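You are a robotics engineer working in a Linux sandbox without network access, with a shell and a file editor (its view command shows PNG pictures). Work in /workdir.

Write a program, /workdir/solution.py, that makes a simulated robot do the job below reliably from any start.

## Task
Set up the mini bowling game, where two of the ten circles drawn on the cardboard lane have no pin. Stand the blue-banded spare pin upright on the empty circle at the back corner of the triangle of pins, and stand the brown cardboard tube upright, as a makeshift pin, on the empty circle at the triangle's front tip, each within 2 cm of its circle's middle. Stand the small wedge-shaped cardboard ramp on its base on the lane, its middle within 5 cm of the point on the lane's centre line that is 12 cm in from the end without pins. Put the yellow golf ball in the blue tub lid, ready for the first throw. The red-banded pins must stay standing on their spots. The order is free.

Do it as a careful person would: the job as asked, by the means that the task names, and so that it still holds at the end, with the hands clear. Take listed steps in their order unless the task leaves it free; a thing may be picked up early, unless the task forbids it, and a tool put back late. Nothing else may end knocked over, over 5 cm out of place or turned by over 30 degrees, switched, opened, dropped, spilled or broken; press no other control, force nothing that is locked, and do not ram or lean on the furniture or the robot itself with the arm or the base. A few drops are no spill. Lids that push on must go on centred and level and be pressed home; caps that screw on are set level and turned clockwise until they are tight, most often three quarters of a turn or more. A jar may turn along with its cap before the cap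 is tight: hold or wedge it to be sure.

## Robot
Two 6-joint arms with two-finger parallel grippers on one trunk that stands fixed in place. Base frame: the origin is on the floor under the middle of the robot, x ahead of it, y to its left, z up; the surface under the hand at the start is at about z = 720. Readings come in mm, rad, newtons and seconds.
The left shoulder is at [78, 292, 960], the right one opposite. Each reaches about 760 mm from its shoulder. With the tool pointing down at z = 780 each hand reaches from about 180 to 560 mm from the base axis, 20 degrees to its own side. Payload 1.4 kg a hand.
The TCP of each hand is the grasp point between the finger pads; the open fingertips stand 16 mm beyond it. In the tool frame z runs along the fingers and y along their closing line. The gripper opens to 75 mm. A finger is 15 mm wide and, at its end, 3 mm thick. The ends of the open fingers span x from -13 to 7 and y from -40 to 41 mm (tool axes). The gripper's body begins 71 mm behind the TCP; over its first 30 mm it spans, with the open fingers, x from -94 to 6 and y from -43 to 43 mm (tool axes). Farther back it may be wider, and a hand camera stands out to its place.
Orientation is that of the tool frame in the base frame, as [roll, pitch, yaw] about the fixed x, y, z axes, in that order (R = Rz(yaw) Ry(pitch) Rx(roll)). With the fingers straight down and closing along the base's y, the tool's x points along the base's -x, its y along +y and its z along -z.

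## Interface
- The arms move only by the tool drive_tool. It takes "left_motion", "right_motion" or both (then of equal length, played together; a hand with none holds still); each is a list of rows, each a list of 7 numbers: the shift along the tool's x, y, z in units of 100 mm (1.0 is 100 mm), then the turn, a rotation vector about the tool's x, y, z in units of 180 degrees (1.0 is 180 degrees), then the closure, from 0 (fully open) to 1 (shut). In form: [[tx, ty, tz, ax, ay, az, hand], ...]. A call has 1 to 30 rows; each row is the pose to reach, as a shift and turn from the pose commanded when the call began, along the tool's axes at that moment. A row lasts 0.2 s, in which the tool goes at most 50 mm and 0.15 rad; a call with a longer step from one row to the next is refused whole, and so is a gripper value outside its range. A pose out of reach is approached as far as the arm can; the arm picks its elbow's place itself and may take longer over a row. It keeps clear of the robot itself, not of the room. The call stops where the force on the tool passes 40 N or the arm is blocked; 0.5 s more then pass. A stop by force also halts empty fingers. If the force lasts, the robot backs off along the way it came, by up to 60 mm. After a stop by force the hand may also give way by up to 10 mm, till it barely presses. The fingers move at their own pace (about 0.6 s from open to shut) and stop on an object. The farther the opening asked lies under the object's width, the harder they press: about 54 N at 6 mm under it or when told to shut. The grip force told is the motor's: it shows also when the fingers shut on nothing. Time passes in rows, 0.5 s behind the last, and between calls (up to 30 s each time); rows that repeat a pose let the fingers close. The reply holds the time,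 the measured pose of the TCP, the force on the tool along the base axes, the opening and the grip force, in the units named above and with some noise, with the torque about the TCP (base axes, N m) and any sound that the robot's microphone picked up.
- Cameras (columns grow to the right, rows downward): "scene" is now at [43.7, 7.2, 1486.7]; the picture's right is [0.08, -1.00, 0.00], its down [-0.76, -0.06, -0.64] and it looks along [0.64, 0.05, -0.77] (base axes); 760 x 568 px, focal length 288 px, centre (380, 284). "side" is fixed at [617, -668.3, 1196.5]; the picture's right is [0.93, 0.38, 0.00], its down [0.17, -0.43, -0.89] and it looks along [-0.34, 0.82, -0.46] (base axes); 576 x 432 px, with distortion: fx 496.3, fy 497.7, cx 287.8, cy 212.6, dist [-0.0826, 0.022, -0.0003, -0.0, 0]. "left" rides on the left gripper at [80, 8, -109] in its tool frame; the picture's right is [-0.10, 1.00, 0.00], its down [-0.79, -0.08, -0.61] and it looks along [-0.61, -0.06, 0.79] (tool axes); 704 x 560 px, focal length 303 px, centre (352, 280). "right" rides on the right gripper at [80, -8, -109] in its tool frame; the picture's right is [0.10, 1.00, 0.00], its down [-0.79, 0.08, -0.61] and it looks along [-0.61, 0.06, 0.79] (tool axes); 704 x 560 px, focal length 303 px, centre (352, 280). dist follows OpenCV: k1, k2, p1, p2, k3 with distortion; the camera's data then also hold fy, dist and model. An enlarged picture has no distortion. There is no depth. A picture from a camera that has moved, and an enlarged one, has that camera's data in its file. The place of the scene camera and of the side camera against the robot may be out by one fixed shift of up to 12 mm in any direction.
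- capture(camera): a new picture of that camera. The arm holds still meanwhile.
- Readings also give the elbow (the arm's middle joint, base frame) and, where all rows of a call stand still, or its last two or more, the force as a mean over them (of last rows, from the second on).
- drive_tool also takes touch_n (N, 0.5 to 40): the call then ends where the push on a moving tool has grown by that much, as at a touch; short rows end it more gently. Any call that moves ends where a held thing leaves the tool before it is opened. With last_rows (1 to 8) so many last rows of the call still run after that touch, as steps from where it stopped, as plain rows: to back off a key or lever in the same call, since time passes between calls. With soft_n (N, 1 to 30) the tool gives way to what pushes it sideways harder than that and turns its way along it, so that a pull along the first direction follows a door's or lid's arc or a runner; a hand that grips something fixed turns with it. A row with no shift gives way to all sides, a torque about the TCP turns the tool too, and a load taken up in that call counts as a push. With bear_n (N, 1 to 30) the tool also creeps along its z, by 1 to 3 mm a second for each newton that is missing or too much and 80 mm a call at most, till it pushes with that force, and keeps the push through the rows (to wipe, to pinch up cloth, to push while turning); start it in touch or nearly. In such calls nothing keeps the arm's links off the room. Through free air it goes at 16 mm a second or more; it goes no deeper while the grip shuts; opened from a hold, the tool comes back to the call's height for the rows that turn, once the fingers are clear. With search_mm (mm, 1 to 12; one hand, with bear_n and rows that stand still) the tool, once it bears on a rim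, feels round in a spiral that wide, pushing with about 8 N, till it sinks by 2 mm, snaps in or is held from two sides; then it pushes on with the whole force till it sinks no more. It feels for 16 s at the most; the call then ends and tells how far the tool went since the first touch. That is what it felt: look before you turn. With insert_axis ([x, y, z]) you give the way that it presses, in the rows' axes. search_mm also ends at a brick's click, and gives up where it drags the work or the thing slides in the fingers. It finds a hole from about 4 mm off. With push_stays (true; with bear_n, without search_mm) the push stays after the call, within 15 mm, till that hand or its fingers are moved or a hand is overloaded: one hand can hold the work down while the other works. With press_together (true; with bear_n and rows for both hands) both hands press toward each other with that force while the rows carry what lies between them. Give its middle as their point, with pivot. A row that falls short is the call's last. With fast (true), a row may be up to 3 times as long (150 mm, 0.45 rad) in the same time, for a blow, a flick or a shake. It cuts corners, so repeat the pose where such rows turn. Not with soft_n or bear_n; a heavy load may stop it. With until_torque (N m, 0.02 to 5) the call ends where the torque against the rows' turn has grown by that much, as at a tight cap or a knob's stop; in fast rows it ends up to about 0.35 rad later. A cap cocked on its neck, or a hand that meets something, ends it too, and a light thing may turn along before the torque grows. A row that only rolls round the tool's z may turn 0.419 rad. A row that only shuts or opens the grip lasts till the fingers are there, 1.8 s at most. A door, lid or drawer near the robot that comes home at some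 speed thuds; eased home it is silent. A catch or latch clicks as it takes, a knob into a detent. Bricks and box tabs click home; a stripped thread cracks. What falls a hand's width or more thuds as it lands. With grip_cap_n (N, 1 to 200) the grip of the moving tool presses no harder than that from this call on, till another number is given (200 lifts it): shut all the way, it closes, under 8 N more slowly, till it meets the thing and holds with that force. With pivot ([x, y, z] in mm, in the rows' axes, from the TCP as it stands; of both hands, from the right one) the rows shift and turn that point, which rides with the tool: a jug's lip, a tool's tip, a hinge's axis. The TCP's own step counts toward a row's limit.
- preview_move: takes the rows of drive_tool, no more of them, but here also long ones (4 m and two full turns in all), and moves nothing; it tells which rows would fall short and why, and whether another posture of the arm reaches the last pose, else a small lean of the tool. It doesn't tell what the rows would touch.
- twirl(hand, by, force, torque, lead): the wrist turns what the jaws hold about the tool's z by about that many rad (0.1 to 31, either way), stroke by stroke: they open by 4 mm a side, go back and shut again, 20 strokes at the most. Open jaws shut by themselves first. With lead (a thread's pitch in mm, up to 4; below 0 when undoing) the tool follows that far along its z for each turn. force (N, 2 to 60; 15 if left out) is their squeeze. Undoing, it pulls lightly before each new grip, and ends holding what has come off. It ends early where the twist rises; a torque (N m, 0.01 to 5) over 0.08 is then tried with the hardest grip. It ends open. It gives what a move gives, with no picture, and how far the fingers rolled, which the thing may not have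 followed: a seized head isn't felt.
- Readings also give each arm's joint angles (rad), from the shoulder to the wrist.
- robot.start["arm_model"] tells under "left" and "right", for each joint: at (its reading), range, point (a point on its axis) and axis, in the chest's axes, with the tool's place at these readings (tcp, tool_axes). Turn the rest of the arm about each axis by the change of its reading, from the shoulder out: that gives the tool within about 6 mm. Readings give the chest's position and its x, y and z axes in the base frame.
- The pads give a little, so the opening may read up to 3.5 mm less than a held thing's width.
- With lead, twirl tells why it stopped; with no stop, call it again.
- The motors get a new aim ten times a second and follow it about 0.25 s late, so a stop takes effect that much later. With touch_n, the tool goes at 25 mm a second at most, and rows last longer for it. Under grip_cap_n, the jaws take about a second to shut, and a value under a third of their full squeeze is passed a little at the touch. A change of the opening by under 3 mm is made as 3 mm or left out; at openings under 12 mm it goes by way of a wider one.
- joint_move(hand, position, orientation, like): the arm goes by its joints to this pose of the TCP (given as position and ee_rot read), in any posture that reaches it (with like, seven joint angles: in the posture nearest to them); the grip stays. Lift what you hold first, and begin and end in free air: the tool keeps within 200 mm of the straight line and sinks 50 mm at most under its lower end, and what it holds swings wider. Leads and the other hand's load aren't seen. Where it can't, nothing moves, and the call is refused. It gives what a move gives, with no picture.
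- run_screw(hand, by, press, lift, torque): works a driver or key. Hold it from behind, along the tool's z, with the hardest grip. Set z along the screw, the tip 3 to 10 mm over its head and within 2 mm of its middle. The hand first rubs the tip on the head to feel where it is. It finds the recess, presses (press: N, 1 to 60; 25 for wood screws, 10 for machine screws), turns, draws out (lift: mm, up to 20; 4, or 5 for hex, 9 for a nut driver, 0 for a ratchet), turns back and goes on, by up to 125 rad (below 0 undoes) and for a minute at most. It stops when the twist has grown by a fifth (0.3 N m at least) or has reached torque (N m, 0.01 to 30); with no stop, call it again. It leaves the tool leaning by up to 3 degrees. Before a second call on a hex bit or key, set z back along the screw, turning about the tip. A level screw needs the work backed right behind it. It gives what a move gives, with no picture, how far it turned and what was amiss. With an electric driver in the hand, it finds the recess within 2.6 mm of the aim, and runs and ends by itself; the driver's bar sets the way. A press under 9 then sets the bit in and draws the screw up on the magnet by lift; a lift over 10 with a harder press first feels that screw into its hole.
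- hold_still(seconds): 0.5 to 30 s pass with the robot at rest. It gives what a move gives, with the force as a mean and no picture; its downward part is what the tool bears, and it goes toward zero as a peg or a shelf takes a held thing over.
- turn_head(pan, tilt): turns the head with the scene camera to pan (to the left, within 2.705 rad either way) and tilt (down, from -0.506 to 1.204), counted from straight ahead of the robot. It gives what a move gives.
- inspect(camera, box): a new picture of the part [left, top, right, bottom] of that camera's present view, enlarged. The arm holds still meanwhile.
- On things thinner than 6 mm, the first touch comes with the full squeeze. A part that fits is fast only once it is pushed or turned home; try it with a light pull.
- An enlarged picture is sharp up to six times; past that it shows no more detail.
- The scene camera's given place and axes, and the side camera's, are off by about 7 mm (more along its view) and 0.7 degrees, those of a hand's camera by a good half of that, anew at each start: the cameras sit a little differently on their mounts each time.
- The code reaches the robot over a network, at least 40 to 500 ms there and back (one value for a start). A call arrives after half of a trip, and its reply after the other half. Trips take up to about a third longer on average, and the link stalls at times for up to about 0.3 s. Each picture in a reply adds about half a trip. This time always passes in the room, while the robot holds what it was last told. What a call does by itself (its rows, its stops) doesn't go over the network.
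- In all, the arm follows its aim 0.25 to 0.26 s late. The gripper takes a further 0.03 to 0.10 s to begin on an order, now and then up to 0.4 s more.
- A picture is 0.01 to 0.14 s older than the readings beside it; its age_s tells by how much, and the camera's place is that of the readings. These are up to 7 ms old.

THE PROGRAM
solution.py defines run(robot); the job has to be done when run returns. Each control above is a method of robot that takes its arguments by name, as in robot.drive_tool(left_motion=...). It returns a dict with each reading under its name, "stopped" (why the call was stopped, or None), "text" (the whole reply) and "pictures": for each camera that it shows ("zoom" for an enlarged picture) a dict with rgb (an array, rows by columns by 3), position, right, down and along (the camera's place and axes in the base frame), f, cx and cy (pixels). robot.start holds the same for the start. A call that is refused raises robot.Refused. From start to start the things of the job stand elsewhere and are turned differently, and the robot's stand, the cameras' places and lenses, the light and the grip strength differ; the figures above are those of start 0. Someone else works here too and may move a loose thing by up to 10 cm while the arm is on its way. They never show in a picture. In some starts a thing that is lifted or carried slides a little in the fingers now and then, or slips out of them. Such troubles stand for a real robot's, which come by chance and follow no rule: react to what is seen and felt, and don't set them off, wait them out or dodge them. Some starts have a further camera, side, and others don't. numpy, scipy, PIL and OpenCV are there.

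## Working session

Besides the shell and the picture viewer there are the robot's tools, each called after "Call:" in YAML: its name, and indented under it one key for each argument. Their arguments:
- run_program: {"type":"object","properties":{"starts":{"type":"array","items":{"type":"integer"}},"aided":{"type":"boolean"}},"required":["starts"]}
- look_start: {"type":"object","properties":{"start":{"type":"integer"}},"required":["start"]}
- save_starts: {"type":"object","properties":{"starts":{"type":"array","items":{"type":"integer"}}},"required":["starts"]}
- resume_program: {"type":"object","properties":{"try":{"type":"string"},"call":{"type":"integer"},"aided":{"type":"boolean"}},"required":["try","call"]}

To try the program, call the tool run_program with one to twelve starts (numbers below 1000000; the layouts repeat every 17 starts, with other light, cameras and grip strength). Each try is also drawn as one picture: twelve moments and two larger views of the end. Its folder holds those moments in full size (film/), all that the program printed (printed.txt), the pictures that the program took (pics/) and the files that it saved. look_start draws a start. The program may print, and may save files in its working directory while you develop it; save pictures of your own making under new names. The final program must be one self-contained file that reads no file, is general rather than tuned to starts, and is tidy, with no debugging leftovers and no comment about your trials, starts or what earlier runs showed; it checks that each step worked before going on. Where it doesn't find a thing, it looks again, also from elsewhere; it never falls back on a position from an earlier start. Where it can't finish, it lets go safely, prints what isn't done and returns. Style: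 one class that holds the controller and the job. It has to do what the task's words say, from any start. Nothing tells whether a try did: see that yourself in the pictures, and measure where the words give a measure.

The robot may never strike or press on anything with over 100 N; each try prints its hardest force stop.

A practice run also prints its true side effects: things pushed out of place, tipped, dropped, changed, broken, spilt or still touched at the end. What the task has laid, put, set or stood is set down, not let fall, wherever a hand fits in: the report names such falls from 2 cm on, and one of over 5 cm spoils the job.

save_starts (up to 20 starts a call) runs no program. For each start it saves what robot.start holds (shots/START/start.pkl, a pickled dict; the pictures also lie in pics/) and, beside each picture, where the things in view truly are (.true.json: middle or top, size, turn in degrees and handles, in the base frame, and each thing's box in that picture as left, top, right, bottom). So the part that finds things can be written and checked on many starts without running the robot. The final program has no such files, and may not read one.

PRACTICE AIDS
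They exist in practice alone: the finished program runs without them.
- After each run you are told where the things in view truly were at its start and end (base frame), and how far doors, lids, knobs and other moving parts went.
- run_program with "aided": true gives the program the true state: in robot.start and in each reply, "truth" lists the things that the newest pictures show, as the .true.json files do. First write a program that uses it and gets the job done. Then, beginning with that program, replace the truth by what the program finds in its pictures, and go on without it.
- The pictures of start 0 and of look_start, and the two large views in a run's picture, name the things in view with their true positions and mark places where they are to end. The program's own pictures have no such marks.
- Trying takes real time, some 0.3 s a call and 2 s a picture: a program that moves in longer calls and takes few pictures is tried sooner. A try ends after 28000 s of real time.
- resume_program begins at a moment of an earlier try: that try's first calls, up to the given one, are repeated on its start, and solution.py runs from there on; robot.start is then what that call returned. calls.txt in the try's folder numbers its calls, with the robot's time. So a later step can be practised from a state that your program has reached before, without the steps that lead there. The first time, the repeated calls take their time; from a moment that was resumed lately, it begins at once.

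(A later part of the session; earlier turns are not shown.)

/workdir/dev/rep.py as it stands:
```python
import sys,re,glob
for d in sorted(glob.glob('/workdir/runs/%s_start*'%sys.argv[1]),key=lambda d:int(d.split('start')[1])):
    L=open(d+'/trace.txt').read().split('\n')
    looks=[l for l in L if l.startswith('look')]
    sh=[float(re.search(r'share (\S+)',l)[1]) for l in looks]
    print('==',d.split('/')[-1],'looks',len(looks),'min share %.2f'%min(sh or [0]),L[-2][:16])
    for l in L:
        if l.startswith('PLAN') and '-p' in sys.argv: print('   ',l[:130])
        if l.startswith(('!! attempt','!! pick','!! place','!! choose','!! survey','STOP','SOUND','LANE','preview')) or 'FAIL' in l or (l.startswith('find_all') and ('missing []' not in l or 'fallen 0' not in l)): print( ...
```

Call:
run_program:
  starts: [18,20,21,23,24,25,26,27,28,29,31,33]

```text
start 18: the program ran to its end; ended at 456 s after 231 calls; force stops 0; side effects: none; picture: runs/008_start18/film.png
truly, at the start (base frame, mm): blue-banded spare pin middle [367.0, 243.0, 762.0], turned 81.0 degrees; cardboard tube middle [364.0, 159.0, 770.0], turned 15.0 degrees; front pin spot top [613.0, 180.0, 723.0], turned 90.0 degrees; small trial ramp middle [447.0, -70.0, 770.0], turned -86.0 degrees; head of the lane top [613.0, -13.0, 723.0], turned 90.0 degrees; golf ball middle [355.0, 42.0, 741.0], turned 90.0 degrees; blue tub lid top [338.0, -148.0, 724.0], turned -4.0 degrees; bowling pin middle [568.0, 258.0, 766.0], turned -70.0 degrees; tub lid middle [338.0, -148.0, 729.0], turned -4.0 degrees; bowling pin middle [590.0, 219.0, 766.0], turned 170.0 degrees; bowling pin middle [591.0, 297.0, 766.0], turned 50.0 degrees; bowling pin middle [613.0, 258.0, 766.0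], turned -110.0 degrees; golf ball middle [320.0, -250.0, 741.0], turned 90.0 degrees; bowling pin middle [636.0, 219.0, 766.0], turned 130.0 degrees; bowling lane middle [613.0, 120.0, 772.0], turned 90.0 degrees; bowling pin middle [636.0, 297.0, 766.0], turned 10.0 degrees
truly, at the end (base frame, mm): blue-banded spare pin middle [547.0, 300.0, 766.0], turned 85.0 degrees; cardboard tube middle [611.0, 171.0, 773.0], turned 17.0 degrees; front pin spot top [613.0, 180.0, 723.0], turned 90.0 degrees; small trial ramp middle [613.0, -4.0, 774.0], turned -70.0 degrees; head of the lane top [613.0, -13.0, 723.0], turned 90.0 degrees; golf ball middle [341.0, -146.0, 745.0], turned 89.0 degrees; blue tub lid top [338.0, -148.0, 724.0], turned -4.0 degrees; tub lid middle [338.0, -148.0, 729.0], turned -4.0 degrees; golf ball middle [320.0, -250.0, 741.0], turned 90.0 degrees; tapered cardboard offcut middle [591.0, -165.0, 722.0], turned 170.0 degrees; bowling lane middle [613.0, 120.0, 772.0], turned 90.0 degrees; bowling pin middle [591.0, 219.0, 766.0], turned 170.0 degrees
While standing the tube on the front circle: the hand camera's picture does not match the map
Giving up: the arm fell short
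Not done: putting the yellow ball in the lid.

start 20: the program ran to its end; ended at 397 s after 217 calls; force stops 0; side effects: none; picture: runs/008_start20/film.png
truly, at the start (base frame, mm): blue-banded spare pin middle [345.0, 272.0, 762.0], turned 33.0 degrees; cardboard tube middle [341.0, 196.0, 770.0], turned 73.0 degrees; front pin spot top [563.0, 180.0, 723.0], turned 90.0 degrees; small trial ramp middle [392.0, -46.0, 770.0], turned 104.0 degrees; head of the lane top [563.0, -13.0, 723.0], turned 90.0 degrees; golf ball middle [224.0, 127.0, 741.0], turned 65.0 degrees; blue tub lid top [246.0, -90.0, 724.0], turned 125.0 degrees; tub lid middle [246.0, -90.0, 729.0], turned 125.0 degrees; golf ball middle [270.0, -250.0, 741.0], turned 90.0 degrees; bowling pin middle [518.0, 258.0, 766.0], turned -70.0 degrees; bowling pin middle [540.0, 219.0, 766.0], turned 170.0 degrees; bowling pin middle [541.0, 297.0, 766.0], turned 50.0 degrees; bowling pin middle [563.0, 258.0, 766.0], turned -110.0 degrees; bowling pin middle [586.0, 219.0, 766.0], turned 130.0 degrees; tapered cardboard offcut middle [541.0, -165.0, 722.0], turned 170.0 degrees; bowling pin middle [586.0, 297.0, 766.0], turned 10.0 degrees
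truly, at the end (base frame, mm): blue-banded spare pin middle [498.0, 299.0, 766.0], turned 12.0 degrees; cardboard tube middle [563.0, 172.0, 773.0], turned 25.0 degrees; front pin spot top [563.0, 180.0, 723.0], turned 90.0 degrees; small trial ramp middle [561.0, -6.0, 774.0], turned 90.0 degrees; head of the lane top [563.0, -13.0, 723.0], turned 90.0 degrees; golf ball middle [230.0, -89.0, 745.0], turned 86.0 degrees; blue tub lid top [246.0, -90.0, 724.0], turned 125.0 degrees; golf ball middle [270.0, -250.0, 741.0], turned 90.0 degrees; tub lid middle [246.0, -90.0, 729.0], turned 125.0 degrees; bowling pin middle [518.0, 258.0, 766.0], turned -70.0 degrees; bowling pin middle [541.0, 297.0, 766.0], turned 50.0 degrees; bowling pin middle [541.0, 219.0, 766.0], turned 170.0 degrees
While putting the yellow ball in the lid: the ball is no longer where it was
The bowling game is set up.

start 21: the program ran to its end; ended at 385 s after 211 calls; force stops 0; side effects: none; picture: runs/008_start21/film.png
truly, at the start (base frame, mm): blue-banded spare pin middle [378.0, 255.0, 762.0], turned 88.0 degrees; cardboard tube middle [387.0, 194.0, 770.0], turned -65.0 degrees; front pin spot top [613.0, 180.0, 723.0], turned 90.0 degrees; small trial ramp middle [439.0, -52.0, 770.0], turned 81.0 degrees; head of the lane top [613.0, -13.0, 723.0], turned 90.0 degrees; golf ball middle [311.0, 115.0, 741.0], turned 69.0 degrees; blue tub lid top [283.0, -112.0, 724.0], turned -94.0 degrees; tub lid middle [283.0, -112.0, 729.0], turned -94.0 degrees; bowling pin middle [568.0, 258.0, 766.0], turned -70.0 degrees; golf ball middle [320.0, -250.0, 741.0], turned 90.0 degrees; bowling pin middle [590.0, 219.0, 766.0], turned 170.0 degrees; bowling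 pin middle [590.0, 297.0, 766.0], turned 50.0 degrees; bowling pin middle [613.0, 258.0, 766.0], turned -110.0 degrees; bowling lane middle [613.0, 120.0, 772.0], turned 90.0 degrees; bowling pin middle [635.0, 219.0, 766.0], turned 130.0 degrees; bowling pin middle [635.0, 297.0, 766.0], turned 10.0 degrees
truly, at the end (base frame, mm): blue-banded spare pin middle [550.0, 300.0, 766.0], turned 88.0 degrees; cardboard tube middle [612.0, 173.0, 773.0], turned -46.0 degrees; front pin spot top [613.0, 180.0, 723.0], turned 90.0 degrees; small trial ramp middle [616.0, -4.0, 774.0], turned 60.0 degrees; head of the lane top [613.0, -13.0, 723.0], turned 90.0 degrees; golf ball middle [282.0, -113.0, 745.0], turned 68.0 degrees; blue tub lid top [283.0, -112.0, 724.0], turned -94.0 degrees; golf ball middle [320.0, -250.0, 741.0], turned 90.0 degrees; tub lid middle [283.0, -112.0, 729.0], turned -94.0 degrees; bowling pin middle [568.0, 258.0, 766.0], turned -70.0 degrees
While standing the tube on the front circle: the pin seems to have moved
The bowling game is set up.

start 23: the program ran to its end; ended at 381 s after 200 calls; force stops 0; side effects: none; picture: runs/008_start23/film.png
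truly, at the start (base frame, mm): blue-banded spare pin middle [368.0, 258.0, 762.0], turned 167.0 degrees; cardboard tube middle [372.0, 168.0, 770.0], turned -66.0 degrees; front pin spot top [613.0, 180.0, 723.0], turned 90.0 degrees; small trial ramp middle [430.0, -80.0, 770.0], turned 90.0 degrees; head of the lane top [613.0, -13.0, 723.0], turned 90.0 degrees; golf ball middle [393.0, 83.0, 741.0], turned 73.0 degrees; blue tub lid top [303.0, -79.0, 724.0], turned 17.0 degrees; tub lid middle [303.0, -79.0, 729.0], turned 17.0 degrees; golf ball middle [320.0, -250.0, 741.0], turned 90.0 degrees; bowling pin middle [568.0, 258.0, 766.0], turned -70.0 degrees; bowling pin middle [590.0, 219.0, 766.0], turned 170.0 degrees; bowling pin middle [591.0, 297.0, 766.0], turned 50.0 degrees; bowling pin middle [613.0, 258.0, 766.0], turned -110.0 degrees; bowling pin middle [636.0, 219.0, 766.0], turned 130.0 degrees; bowling pin middle [636.0, 297.0, 766.0], turned 10.0 degrees; bowling lane middle [613.0, 120.0, 772.0], turned 90.0 degrees
truly, at the end (base frame, mm): blue-banded spare pin middle [547.0, 301.0, 766.0], turned 159.0 degrees; cardboard tube middle [615.0, 171.0, 773.0], turned -55.0 degrees; front pin spot top [613.0, 180.0, 723.0], turned 90.0 degrees; small trial ramp middle [616.0, -4.0, 774.0], turned 70.0 degrees; head of the lane top [613.0, -13.0, 723.0], turned 90.0 degrees; golf ball middle [301.0, -78.0, 745.0], turned 73.0 degrees; blue tub lid top [303.0, -79.0, 724.0], turned 17.0 degrees; golf ball middle [320.0, -250.0, 741.0], turned 90.0 degrees; tub lid middle [303.0, -79.0, 729.0], turned 17.0 degrees
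While putting the yellow ball in the lid: the red pin seems to have moved
The bowling game is set up.

start 24: the program ran to its end; ended at 402 s after 191 calls; force stops 0; side effects: none; picture: runs/008_start24/film.png
truly, at the start (base frame, mm): blue-banded spare pin middle [364.0, 266.0, 762.0], turned 130.0 degrees; cardboard tube middle [374.0, 191.0, 770.0], turned 140.0 degrees; front pin spot top [613.0, 180.0, 723.0], turned 90.0 degrees; small trial ramp middle [430.0, -80.0, 770.0], turned 90.0 degrees; head of the lane top [613.0, -13.0, 723.0], turned 90.0 degrees; golf ball middle [255.0, 185.0, 741.0], turned 139.0 degrees; blue tub lid top [312.0, -113.0, 724.0], turned -72.0 degrees; tub lid middle [312.0, -113.0, 729.0], turned -72.0 degrees; golf ball middle [320.0, -250.0, 741.0], turned 90.0 degrees; bowling pin middle [568.0, 258.0, 766.0], turned -70.0 degrees; bowling pin middle [590.0, 297.0, 766.0], turned 50.0 degrees; bowling pin middle [590.0, 219.0, 766.0], turned 170.0 degrees; bowling pin middle [613.0, 258.0, 766.0], turned -110.0 degrees; bowling pin middle [635.0, 297.0, 766.0], turned 10.0 degrees; bowling pin middle [635.0, 219.0, 766.0], turned 130.0 degrees; bowling lane middle [613.0, 120.0, 772.0], turned 90.0 degrees
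truly, at the end (base frame, mm): blue-banded spare pin middle [544.0, 302.0, 766.0], turned 121.0 degrees; cardboard tube middle [615.0, 171.0, 773.0], turned 140.0 degrees; front pin spot top [613.0, 180.0, 723.0], turned 90.0 degrees; small trial ramp middle [616.0, -2.0, 774.0], turned 61.0 degrees; head of the lane top [613.0, -13.0, 723.0], turned 90.0 degrees; golf ball middle [299.0, -102.0, 745.0], turned 121.0 degrees; blue tub lid top [311.0, -111.0, 724.0], turned -71.0 degrees; golf ball middle [320.0, -250.0, 741.0], turned 90.0 degrees; tub lid middle [311.0, -111.0, 729.0], turned -71.0 degrees
The bowling game is set up.

start 25: the program ran to its end; ended at 362 s after 206 calls; force stops 0; side effects: none; picture: runs/008_start25/film.png
truly, at the start (base frame, mm): blue-banded spare pin middle [375.0, 246.0, 762.0], turned -89.0 degrees; cardboard tube middle [376.0, 187.0, 770.0], turned 93.0 degrees; front pin spot top [613.0, 180.0, 723.0], turned 90.0 degrees; small trial ramp middle [453.0, -7.0, 770.0], turned 87.0 degrees; head of the lane top [613.0, -13.0, 723.0], turned 90.0 degrees; golf ball middle [253.0, 99.0, 741.0], turned -14.0 degrees; blue tub lid top [285.0, -55.0, 724.0], turned -138.0 degrees; tub lid middle [285.0, -55.0, 729.0], turned -138.0 degrees; golf ball middle [320.0, -250.0, 741.0], turned 90.0 degrees; bowling pin middle [568.0, 258.0, 766.0], turned -70.0 degrees; bowling pin middle [590.0, 297.0, 766.0], turned 50.0 degrees; bowling pin middle [590.0, 219.0, 766.0], turned 170.0 degrees; bowling pin middle [613.0, 258.0, 766.0], turned -110.0 degrees; bowling pin middle [635.0, 297.0, 766.0], turned 10.0 degrees; bowling pin middle [635.0, 219.0, 766.0], turned 130.0 degrees; tapered cardboard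 offcut middle [591.0, -164.0, 722.0], turned 170.0 degrees
truly, at the end (base frame, mm): blue-banded spare pin middle [548.0, 302.0, 766.0], turned -97.0 degrees; cardboard tube middle [613.0, 171.0, 773.0], turned 131.0 degrees; front pin spot top [614.0, 180.0, 723.0], turned 90.0 degrees; small trial ramp middle [614.0, -2.0, 774.0], turned 70.0 degrees; head of the lane top [613.0, -13.0, 723.0], turned 90.0 degrees; golf ball middle [285.0, -56.0, 745.0], turned 37.0 degrees; blue tub lid top [284.0, -52.0, 724.0], turned -138.0 degrees; golf ball middle [320.0, -250.0, 741.0], turned 90.0 degrees; tub lid middle [284.0, -52.0, 729.0], turned -138.0 degrees; bowling pin middle [569.0, 258.0, 766.0], turned -70.0 degrees
The bowling game is set up.

start 26: the program ran to its end; ended at 447 s after 253 calls; force stops 0; side effects: none; picture: runs/008_start26/film.png
truly, at the start (base frame, mm): blue-banded spare pin middle [311.0, 319.0, 762.0], turned 23.0 degrees; cardboard tube middle [317.0, 209.0, 770.0], turned -40.0 degrees; front pin spot top [563.0, 230.0, 723.0], turned 90.0 degrees; small trial ramp middle [380.0, -91.0, 770.0], turned 108.0 degrees; head of the lane top [563.0, 37.0, 723.0], turned 90.0 degrees; golf ball middle [230.0, 141.0, 741.0], turned -66.0 degrees; blue tub lid top [233.0, -57.0, 724.0], turned 1.0 degrees; tub lid middle [233.0, -57.0, 729.0], turned 1.0 degrees; bowling pin middle [518.0, 308.0, 766.0], turned -70.0 degrees; golf ball middle [270.0, -200.0, 741.0], turned 90.0 degrees; bowling pin middle [541.0, 347.0, 766.0], turned 50.0 degrees; bowling pin middle [540.0, 269.0, 766.0], turned 170.0 degrees; bowling pin middle [563.0, 308.0, 766.0], turned -110.0 degrees; bowling pin middle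 [586.0, 347.0, 766.0], turned 10.0 degrees; bowling pin middle [586.0, 269.0, 766.0], turned 130.0 degrees; bowling pin middle [608.0, 308.0, 766.0], turned -150.0 degrees
truly, at the end (base frame, mm): blue-banded spare pin middle [497.0, 353.0, 766.0], turned 22.0 degrees; cardboard tube middle [562.0, 225.0, 773.0], turned -80.0 degrees; front pin spot top [563.0, 230.0, 723.0], turned 90.0 degrees; small trial ramp middle [560.0, 41.0, 774.0], turned 78.0 degrees; head of the lane top [564.0, 37.0, 723.0], turned 90.0 degrees; golf ball middle [231.0, -58.0, 745.0], turned -46.0 degrees; blue tub lid top [233.0, -57.0, 724.0], turned 1.0 degrees; golf ball middle [270.0, -200.0, 741.0], turned 90.0 degrees; tub lid middle [233.0, -57.0, 729.0], turned 1.0 degrees; bowling pin middle [518.0, 308.0, 766.0], turned -70.0 degrees; bowling pin middle [541.0, 347.0, 766.0], turned 50.0 degrees; bowling pin middle [541.0, 269.0, 766.0], turned 170.0 degrees
While standing the tube on the front circle: the pin seems to have moved
While standing the tube on the front circle: the hand camera's picture does not match the map
The bowling game is set up.

start 27: the program ran to its end; ended at 337 s after 187 calls; force stops 0; side effects: none; picture: runs/008_start27/film.png
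truly, at the start (base frame, mm): blue-banded spare pin middle [441.0, 325.0, 762.0], turned -116.0 degrees; left corner spot top [596.0, 347.0, 723.0], turned 90.0 degrees; cardboard tube middle [423.0, 222.0, 770.0], turned 169.0 degrees; front pin spot top [663.0, 230.0, 723.0], turned 90.0 degrees; small trial ramp middle [480.0, -30.0, 770.0], turned 90.0 degrees; head of the lane top [663.0, 37.0, 723.0], turned 90.0 degrees; golf ball middle [318.0, 133.0, 741.0], turned 49.0 degrees; blue tub lid top [361.0, -4.0, 724.0], turned 178.0 degrees; tub lid middle [361.0, -4.0, 729.0], turned 178.0 degrees; golf ball middle [370.0, -200.0, 741.0], turned 90.0 degrees; bowling pin middle [618.0, 308.0, 766.0], turned -70.0 degrees; bowling pin middle [640.0, 269.0, 766.0], turned 170.0 degrees; bowling pin middle [641.0, 347.0, 766.0], turned 50.0 degrees; tapered cardboard offcut middle [641.0, -115.0, 722.0], turned 170.0 degrees; bowling pin middle [663.0, 308.0, 766.0], turned -110.0 degrees
truly, at the end (base frame, mm): blue-banded spare pin middle [599.0, 352.0, 766.0], turned -117.0 degrees; left corner spot top [596.0, 347.0, 723.0], turned 90.0 degrees; cardboard tube middle [662.0, 223.0, 773.0], turned 161.0 degrees; front pin spot top [663.0, 230.0, 723.0], turned 90.0 degrees; small trial ramp middle [666.0, 46.0, 774.0], turned 49.0 degrees; head of the lane top [663.0, 37.0, 723.0], turned 90.0 degrees; golf ball middle [361.0, -3.0, 745.0], turned 49.0 degrees; blue tub lid top [361.0, -4.0, 724.0], turned 178.0 degrees; golf ball middle [370.0, -200.0, 741.0], turned 90.0 degrees
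The bowling game is set up.

start 28: the program ran to its end; ended at 317 s after 194 calls; force stops 0; side effects: none; picture: runs/008_start28/film.png
truly, at the start (base frame, mm): blue-banded spare pin middle [374.0, 327.0, 762.0], turned 171.0 degrees; cardboard tube middle [393.0, 224.0, 770.0], turned 19.0 degrees; front pin spot top [613.0, 230.0, 723.0], turned 90.0 degrees; small trial ramp middle [429.0, -58.0, 770.0], turned 93.0 degrees; head of the lane top [613.0, 37.0, 723.0], turned 90.0 degrees; golf ball middle [329.0, 109.0, 741.0], turned 166.0 degrees; blue tub lid top [299.0, -17.0, 724.0], turned 152.0 degrees; tub lid middle [299.0, -17.0, 729.0], turned 152.0 degrees; golf ball middle [320.0, -200.0, 741.0], turned 90.0 degrees; bowling pin middle [568.0, 308.0, 766.0], turned -70.0 degrees; bowling pin middle [590.0, 347.0, 766.0], turned 50.0 degrees; bowling pin middle [590.0, 269.0, 766.0], turned 170.0 degrees; bowling pin middle [613.0, 308.0, 766.0], turned -110.0 degrees; bowling pin middle [635.0, 347.0, 766.0], turned 10.0 degrees; bowling pin middle [635.0, 269.0, 766.0], turned 130.0 degrees; bowling lane middle [613.0, 170.0, 772.0], turned 90.0 degrees
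truly, at the end (base frame, mm): blue-banded spare pin middle [546.0, 353.0, 766.0], turned 171.0 degrees; cardboard tube middle [611.0, 222.0, 773.0], turned 20.0 degrees; front pin spot top [613.0, 230.0, 723.0], turned 90.0 degrees; small trial ramp middle [612.0, 40.0, 774.0], turned 69.0 degrees; head of the lane top [613.0, 37.0, 723.0], turned 90.0 degrees; golf ball middle [298.0, -17.0, 745.0], turned 166.0 degrees; blue tub lid top [299.0, -17.0, 724.0], turned 152.0 degrees; golf ball middle [320.0, -200.0, 741.0], turned 90.0 degrees; tub lid middle [299.0, -17.0, 729.0], turned 152.0 degrees; bowling pin middle [568.0, 308.0, 766.0], turned -70.0 degrees
The bowling game is set up.

start 29: the program ran to its end; ended at 372 s after 202 calls; force stops 0; side effects: none; picture: runs/008_start29/film.png
truly, at the start (base frame, mm): blue-banded spare pin middle [327.0, 322.0, 762.0], turned 169.0 degrees; left corner spot top [495.0, 347.0, 723.0], turned 90.0 degrees; cardboard tube middle [311.0, 218.0, 770.0], turned 58.0 degrees; front pin spot top [563.0, 230.0, 723.0], turned 90.0 degrees; small trial ramp middle [380.0, -30.0, 770.0], turned 90.0 degrees; head of the lane top [563.0, 37.0, 723.0], turned 90.0 degrees; golf ball middle [356.0, 143.0, 741.0], turned 54.0 degrees; blue tub lid top [257.0, -64.0, 724.0], turned 65.0 degrees; tub lid middle [257.0, -64.0, 729.0], turned 65.0 degrees; golf ball middle [270.0, -200.0, 741.0], turned 90.0 degrees; bowling pin middle [518.0, 308.0, 766.0], turned -70.0 degrees; bowling pin middle [540.0, 269.0, 766.0], turned 170.0 degrees; bowling pin middle [540.0, 347.0, 766.0], turned 50.0 degrees; bowling pin middle [563.0, 308.0, 766.0], turned -110.0 degrees; bowling lane middle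 [563.0, 170.0, 772.0], turned 90.0 degrees; bowling pin middle [585.0, 269.0, 766.0], turned 130.0 degrees
truly, at the end (base frame, mm): blue-banded spare pin middle [494.0, 351.0, 766.0], turned 162.0 degrees; left corner spot top [495.0, 347.0, 723.0], turned 90.0 degrees; cardboard tube middle [562.0, 222.0, 773.0], turned 28.0 degrees; front pin spot top [563.0, 230.0, 723.0], turned 90.0 degrees; small trial ramp middle [564.0, 47.0, 774.0], turned 80.0 degrees; head of the lane top [563.0, 37.0, 723.0], turned 90.0 degrees; golf ball middle [255.0, -62.0, 745.0], turned 24.0 degrees; blue tub lid top [257.0, -64.0, 724.0], turned 65.0 degrees; golf ball middle [270.0, -200.0, 741.0], turned 90.0 degrees; tub lid middle [257.0, -64.0, 729.0], turned 65.0 degrees; bowling pin middle [518.0, 308.0, 766.0], turned -70.0 degrees; bowling pin middle [540.0, 347.0, 766.0], turned 50.0 degrees; bowling pin middle [540.0, 269.0, 766.0], turned 170.0 degrees; bowling pin middle [563.0, 308.0, 766.0], turned -110.0 degrees
While standing the spare pin on the corner circle: the red pin seems to have moved
The bowling game is set up.

start 31: the program ran to its end; ended at 393 s after 178 calls; force stops 0; side effects: none; picture: runs/008_start31/film.png
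truly, at the start (base frame, mm): blue-banded spare pin middle [385.0, 273.0, 762.0], turned 165.0 degrees; cardboard tube middle [392.0, 185.0, 770.0], turned 15.0 degrees; front pin spot top [613.0, 180.0, 723.0], turned 90.0 degrees; small trial ramp middle [430.0, -80.0, 770.0], turned 90.0 degrees; head of the lane top [613.0, -13.0, 723.0], turned 90.0 degrees; golf ball middle [314.0, 148.0, 741.0], turned 32.0 degrees; blue tub lid top [319.0, -10.0, 724.0], turned 75.0 degrees; tub lid middle [319.0, -10.0, 729.0], turned 75.0 degrees; golf ball middle [320.0, -250.0, 741.0], turned 90.0 degrees; bowling pin middle [568.0, 258.0, 766.0], turned -70.0 degrees; tapered cardboard offcut middle [591.0, -164.0, 722.0], turned 170.0 degrees; bowling pin middle [590.0, 297.0, 766.0], turned 50.0 degrees; bowling pin middle [590.0, 219.0, 766.0], turned 170.0 degrees; bowling pin middle [613.0, 258.0, 766.0], turned -110.0 degrees; bowling lane middle [613.0, 120.0, 772.0], turned 90.0 degrees; bowling pin middle [635.0, 297.0, 766.0], turned 10.0 degrees
truly, at the end (base frame, mm): blue-banded spare pin middle [546.0, 301.0, 766.0], turned 166.0 degrees; cardboard tube middle [613.0, 170.0, 773.0], turned 25.0 degrees; front pin spot top [613.0, 180.0, 723.0], turned 90.0 degrees; small trial ramp middle [615.0, -1.0, 774.0], turned 60.0 degrees; head of the lane top [613.0, -13.0, 723.0], turned 90.0 degrees; golf ball middle [317.0, -9.0, 745.0], turned 32.0 degrees; blue tub lid top [319.0, -10.0, 724.0], turned 75.0 degrees; golf ball middle [320.0, -250.0, 741.0], turned 90.0 degrees
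The bowling game is set up.

start 33: the program ran to its end; ended at 105 s after 51 calls; force stops 0; side effects: none; picture: runs/008_start33/film.png
truly, at the start (base frame, mm): blue-banded spare pin middle [410.0, 306.0, 762.0], turned -41.0 degrees; left corner spot top [595.0, 347.0, 723.0], turned 90.0 degrees; cardboard tube middle [398.0, 200.0, 770.0], turned -80.0 degrees; front pin spot top [663.0, 230.0, 723.0], turned 90.0 degrees; small trial ramp middle [496.0, 53.0, 770.0], turned 82.0 degrees; head of the lane top [663.0, 37.0, 723.0], turned 90.0 degrees; golf ball middle [409.0, 60.0, 741.0], turned -79.0 degrees; blue tub lid top [341.0, -100.0, 724.0], turned 178.0 degrees; tub lid middle [341.0, -100.0, 729.0], turned 178.0 degrees; golf ball middle [370.0, -200.0, 741.0], turned 90.0 degrees; bowling pin middle [618.0, 308.0, 766.0], turned -70.0 degrees; bowling pin middle [640.0, 347.0, 766.0], turned 50.0 degrees; bowling pin middle [640.0, 269.0, 766.0], turned 170.0 degrees; bowling pin middle [663.0, 308.0, 766.0], turned -110.0 degrees; tapered cardboard offcut middle [641.0, -114.0, 722.0], turned 170.0 degrees; bowling pin middle [685.0, 347.0, 766.0], turned 10.0 degrees
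truly, at the end (base frame, mm): blue-banded spare pin middle [410.0, 306.0, 762.0], turned -41.0 degrees; left corner spot top [595.0, 347.0, 723.0], turned 90.0 degrees; cardboard tube middle [398.0, 200.0, 770.0], turned -80.0 degrees; front pin spot top [663.0, 230.0, 723.0], turned 90.0 degrees; small trial ramp middle [477.0, 173.0, 770.0], turned 87.0 degrees; head of the lane top [663.0, 37.0, 723.0], turned 90.0 degrees; golf ball middle [409.0, 60.0, 741.0], turned -79.0 degrees; blue tub lid top [341.0, -100.0, 724.0], turned 178.0 degrees; tub lid middle [341.0, -100.0, 729.0], turned 178.0 degrees; bowling lane middle [663.0, 170.0, 772.0], turned 90.0 degrees; bowling pin middle [640.0, 269.0, 766.0], turned 170.0 degrees; bowling pin middle [618.0, 308.0, 766.0], turned -70.0 degrees; tapered cardboard offcut middle [641.0, -114.0, 722.0], turned 170.0 degrees; bowling pin middle [685.0, 269.0, 766.0], turned 130.0 degrees; bowling pin middle [663.0, 308.0, 766.0], turned -110.0 degrees; golf ball middle [370.0, -200.0, 741.0], turned 90.0 degrees
While standing the ramp on the head of the lane: a pose is out of reach
Giving up: the arm fell short
Not done: standing the ramp on the head of the lane.
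Not done: standing the tube on the front circle.
Not done: standing the spare pin on the corner circle.
Not done: putting the yellow ball in the lid.
```

```bash
cd /workdir && python dev/rep.py 008; echo; cut -c1-260 runs/008_start33/trace.txt
```

```text
== 008_start18 looks 57 min share 0.21 real time 917.04
    look 20 left FAIL share 0.21 at [615.4 147.  903.1] corr [0. 0. 0.] [0. 0. 0.] lane:0.11/1597 ramp:0.40/786 tube:0.99/640 lid:0.27/342 ball:0.29/64 wh
    !! place RuntimeError("the hand camera's picture does not match the map")
    !! survey RuntimeError('the arm fell short')
== 008_start20 looks 47 min share 0.77 real time 829.48
    !! pick RuntimeError('the ball is no longer where it was')
== 008_start21 looks 46 min share 0.83 real time 805.28
    !! pick RuntimeError('the pin seems to have moved')
== 008_start23 looks 45 min share 0.83 real time 820.30
    !! pick RuntimeError('the red pin seems to have moved')
== 008_start24 looks 45 min share 0.84 real time 834.99
== 008_start25 looks 50 min share 0.79 real time 821.56
== 008_start26 looks 59 min share 0.09 real time 899.34
    !! pick RuntimeError('the pin seems to have moved')
    look 26 left FAIL share 0.09 at [580.3 206.6 898.7] corr [0. 0. 0.] [0. 0. 0.] lane:0.07/1782 ramp:0.17/351 tube:1.00/588 lid:0.14/336 white ball:0.09
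    !! place RuntimeError("the hand camera's picture does not match the map")
== 008_start27 looks 44 min share 0.83 real time 694.09
== 008_start28 looks 44 min share 0.81 real time 711.46
== 008_start29 looks 46 min share 0.80 real time 826.26
    !! pick RuntimeError('the red pin seems to have moved')
== 008_start31 looks 44 min share 0.80 real time 797.78
== 008_start33 looks 14 min share 0.85 real time 279.71
    !! place RuntimeError('a pose is out of reach')
    !! survey RuntimeError('the arm fell short')

  follow left 12 [188.6 349.1 990.4] miss [-1.4 -0.9  0.4] [-0.1 -0.1  0.2] F [1.4 0.7 0.6] w 75.0 t 3.3
  follow right 26 [ 188.5 -348.6  989.5] miss [-1.5  1.4 -0.5] [0.  0.2 0.3] F [1.9 1.4 1.4] w 75.0 t 9.3
find_all 1 missing [] red 0.80 fallen 0 lane [662.4 157.1 720. ] y90 l0 0.86; ramp [493.5  41.9 721.9] y81 l0 0.98; tube [397.3 189.3 720.3] y0 l0 0.96; lid [ 337.3 -110.1  720.6] y-0 l0 1.00; ball [408.7  49.1 719.8] y-0 l0 1.00; pin [409.5 294.4 720.4] y0 l0
PLAN ramp right [482.1 -33.5 788. ] h81 t44 -> [-125.    0.    3.] h60 t44 merit 30.8 z 862.0 50s
  follow right 15 [ 383.2 -120.9  950.2] miss [ 3.2 -0.9  0.2] [ 0.4 -0.3 -0.3] F [-4.1 -1.9 -1.5] w 75.0 t 41.5
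look 2 right ok share 0.93 at [ 381.1 -130.   952.9] corr [-2.1 -9.1  2.7] [-2.3 -2.6  1.4] lane:0.98/821 ramp:0.86/709 tube:0.92/449 lid:1.00/421 ball:0.92/140 pin:0.81/184 white ball:0.94/193 7.3s
opening right 75 -> 75.0
  follow right 16 [481.7 -35.3 873.1] miss [-0.4 -1.8 -2.1] [-0.4  0.1 -0.4] F [-0.4 -0.1  1.1] w 75.0 t 48.0
look 3 right ok share 0.88 at [480.  -34.9 869.9] corr [-1.6  0.4 -3.2] [-2.3  0.5  0.9] lane:0.97/1966 ramp:0.77/989 tube:1.00/204 ball:1.00/208 pin:0.75/145 | dtarget [ 0.2  2.2 -0.1] 8.1s
  follow right 3 [480.8 -31.4 842.6] miss [-1.3 -0.1 -0.3] [-0.2  0.2  0.2] F [-1.7 -0.4  1.4] w 75.0 t 51.1
look 4 right ok share 0.90 at [481.4 -30.7 842.7] corr [0.6 0.7 0. ] [ 0.  -0.2 -0. ] lane:0.97/1867 ramp:0.82/970 tube:1.00/156 ball:0.97/229 pin:0.73/129 | dtarget [ 0.6 -3.8 -0. ] 8.4s
  follow right 4 [484.7 -35.  808.3] miss [1.5 0.2 0.4] [ 0.1 -0.1 -0. ] F [0.3 0.7 2.4] w 75.0 t 54.5
look 5 right ok share 0.94 at [484.1 -34.9 808.2] corr [-0.6  0.1 -0.1] [-0.   0.1  0.1] lane:0.96/1728 ramp:0.93/783 tube:1.00/58 lid:1.00/119 ball:0.99/237 pin:1.00/38 | dtarget [-0.2 -0.7 -0. ] 7.0s
  follow right 3 [483.7 -35.3 788.8] miss [0.6 0.6 0.9] [ 0.1 -0.2 -0.1] F [-0.6 -0.7  2.8] w 75.0 t 57.4
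look 6 right ok share 0.96 at [483.6 -35.4 787.7] corr [-0.1 -0.  -1.1] [-0.   0.1  0. ] lane:0.95/1479 ramp:0.98/664 lid:0.97/124 ball:1.00/216 | dtarget [ 0.4 -1.4 -0.1] 4.4s
opening right 0 -> 56.4
  follow right 3 [480.4 -36.5 794.9] miss [-1.9 -0.4 -4.7] [-0.1  0.6  0. ] F [-0.4  1.5 -2. ] w 56.4 t 63.6
look 7 right ok share 0.94 at [480.6 -37.2 794.3] corr [ 0.2 -0.7 -0.6] [-0.1  0.  -0. ] lane:0.96/1572 ramp:0.95/480 tube:1.00/45 lid:0.96/177 ball:1.00/193 | held [491.4  38.2 732. ] lean 0.6 dgrip [-0.7  0.   0.1] [ 0.  -0.6  0. ] 6.7s
ROUTE [-125.    0.    3.] h60 t43 merit 12.2 [623.3 -33.3 858.6] 6s
  follow right 5 [480.7 -36.6 858.9] miss [ 0.1  0.5 -0.1] [-0.1 -0.1  0.3] F [-0.5 -0.3 -2.7] w 56.4 t 67.6
  follow right 11 [622.6 -31.7 866.4] miss [-0.7  1.6  7.8] [ 0.6 -0.5  0.1] F [2.4 1.6 0.8] w 56.4 t 70.6
look 8 right ok share 0.87 at [621.9 -32.3 865.2] corr [-0.7 -0.6 -1.2] [ 0.1  0.1 -0.1] lane:0.91/1621 ramp:1.00/484 tube:0.99/221 pin:0.73/401 | held [661.1  34.5 804.5] lean 1.3 dgrip [-0.2  0.  -0.1] [ 0.1 -0.5  0. ] 3.0s
!! place RuntimeError('a pose is out of reach')
ROUTE [  0. 180.   0.] h90 t43 merit 15.6 [482.   82.3 858.5] 6s
  follow right 1 [621.7 -32.3 864. ] miss [-0.2 -0.1 -1.2] [-0.   0.1 -0. ] F [1.1 2.6 0.9] w 56.4 t 74.8
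  follow right 13 [480.8  79.6 848.8] miss [-1.1 -2.7 -9.7] [-1.4  1.3 -0.2] F [ 0.2 -0.7 -2.1] w 56.4 t 78.2
look 9 right ok share 0.88 at [483.7  78.9 848.6] corr [ 2.9 -0.7 -0.3] [-0.1 -0.  -0.3] lane:0.96/1486 ramp:0.99/478 tube:0.99/313 ball:1.00/216 | held [483.6 154.4 784.1] lean 1.8 dgrip [-0.8 -0.2  0.8] [ 0.  -0.  -0.1] 2.5s
  follow right 5 [486.5  83.1 823. ] miss [4.7 1.9 5.4] [ 0.8 -1.1 -0.1] F [4.9 2.9 0.5] w 56.4 t 81.5
  follow right 1 [480.3  80.6 818.8] miss [-1.5 -0.6  1.2] [-0.   0.3  0. ] F [-3.6 -3.3  1.1] w 56.4 t 82.5
look 10 right ok share 0.87 at [480.3  81.1 820.3] corr [-0.   0.5  1.5] [ 0.1 -0.2  0.1] lane:0.96/1386 ramp:0.99/466 tube:0.99/187 ball:1.00/340 | held [480.7 158.3 757.5] lean 0.4 dgrip [-0.7 -0.1  0.2] [-0.   0.5  0. ] 4.3s
  follow right 4 [483.5  81.8 795.4] miss [1.8 1.2 1.2] [ 0.2 -0.4  0.3] F [-0.6  0.1  2. ] w 56.4 t 85.8
look 11 right ok share 0.85 at [482.1  83.2 795.7] corr [-1.4  1.5  0.2] [0.1 0.  0.3] lane:0.98/1232 ramp:0.99/464 tube:1.00/143 ball:1.00/352 | held [482.4 161.3 733.9] lean 0.3 dgrip [-0.6  0.  -0.1] [-0.   0.3  0. ] 4.5s
  follow right 2 [481.1  80.7 785.8] miss [-0.6  0.5 -2. ] [ 0.2  0.1 -0. ] F [ 0.8 -0.1  0.8] w 56.4 t 88.4
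look 12 right ok share 0.87 at [480.2  81.3 785.5] corr [-0.9  0.6 -0.3] [-0.1  0.1  0.1] lane:0.97/1180 ramp:0.98/456 tube:0.92/127 ball:1.00/324 | held [480.5 159.5 723.7] lean 0.2 dgrip [-0.3 -0.   0.1] [-0.   0.3  0. ] 3.7s
  follow right 1 [481.3  81.  785. ] miss [-0.4  1.1  4.9] [0.2 0.1 0.1] F [-1.4 -0.2  2.7] w 56.4 t 90.9
  follow right 1 [481.   81.7 784.6] miss [-0.7  1.8  4.5] [0.5 0.1 0.2] F [0.5 1.2 4.4] w 56.4 t 91.9
  follow right 1 [481.5  82.8 784.3] miss [-0.2  2.9  4.2] [ 0.8  0.1 -0.1] F [2.2 0.4 5. ] w 56.4 t 92.9
look 13 right ok share 0.87 at [482.3  82.5 784.7] corr [ 0.8 -0.3  0.5] [ 0.  -0.1 -0.2] lane:0.97/1183 ramp:0.96/459 tube:1.00/144 ball:1.00/332 | held [483.3 160.9 723.8] lean 0.2 dgrip [-0.1 -0.1 -0.3] [ 0.   0.7 -0. ] 3.3s
  follow right 2 [483.6  82.8 783.7] miss [2.2 2.9 4.3] [ 1.2 -0.1  0.3] F [3.7 2.  5.4] w 56.4 t 95.5
look 14 right ok share 0.87 at [483.3  83.2 784.3] corr [-0.3  0.4  0.7] [0.1 0.1 0. ] lane:0.96/1171 ramp:0.95/452 tube:0.96/147 ball:1.00/324 | held [483.9 161.5 724. ] lean 0.5 dgrip [ 0.2  0.  -0.2] [-0.  1.  0.] 5.3s
  follow right 2 [482.3  83.8 784.6] miss [0.5 3.9 5.7] [ 0.8 -0.3  0.3] F [-0.2  0.6  3.1] w 56.4 t 98.1
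look 15 right ok share 0.88 at [482.9  83.5 784.5] corr [ 0.6 -0.3 -0.1] [-0.  -0.1 -0.1] lane:0.96/1167 ramp:0.98/448 tube:1.00/147 ball:1.00/336 | held [483.5 161.9 724.5] lean 0.6 dgrip [-0.3 -0.  -0.2] [-0.   0.8  0. ] 2.7s
  follow right 2 [484.3  83.5 784.8] miss [2.6 3.6 6.4] [ 1.2 -0.2  0.2] F [4.1 2.9 3.4] w 56.4 t 100.8
opening right 70 -> 70.4
  follow right 10 [471.9  69.1 846.2] miss [ -8.7  -7.5 -28.9] [-2.5  2.8  0.1] F [-0.1  0.  -1.7] w 70.4 t 105.0
!! survey RuntimeError('the arm fell short')
real time 279.71974182128906
```

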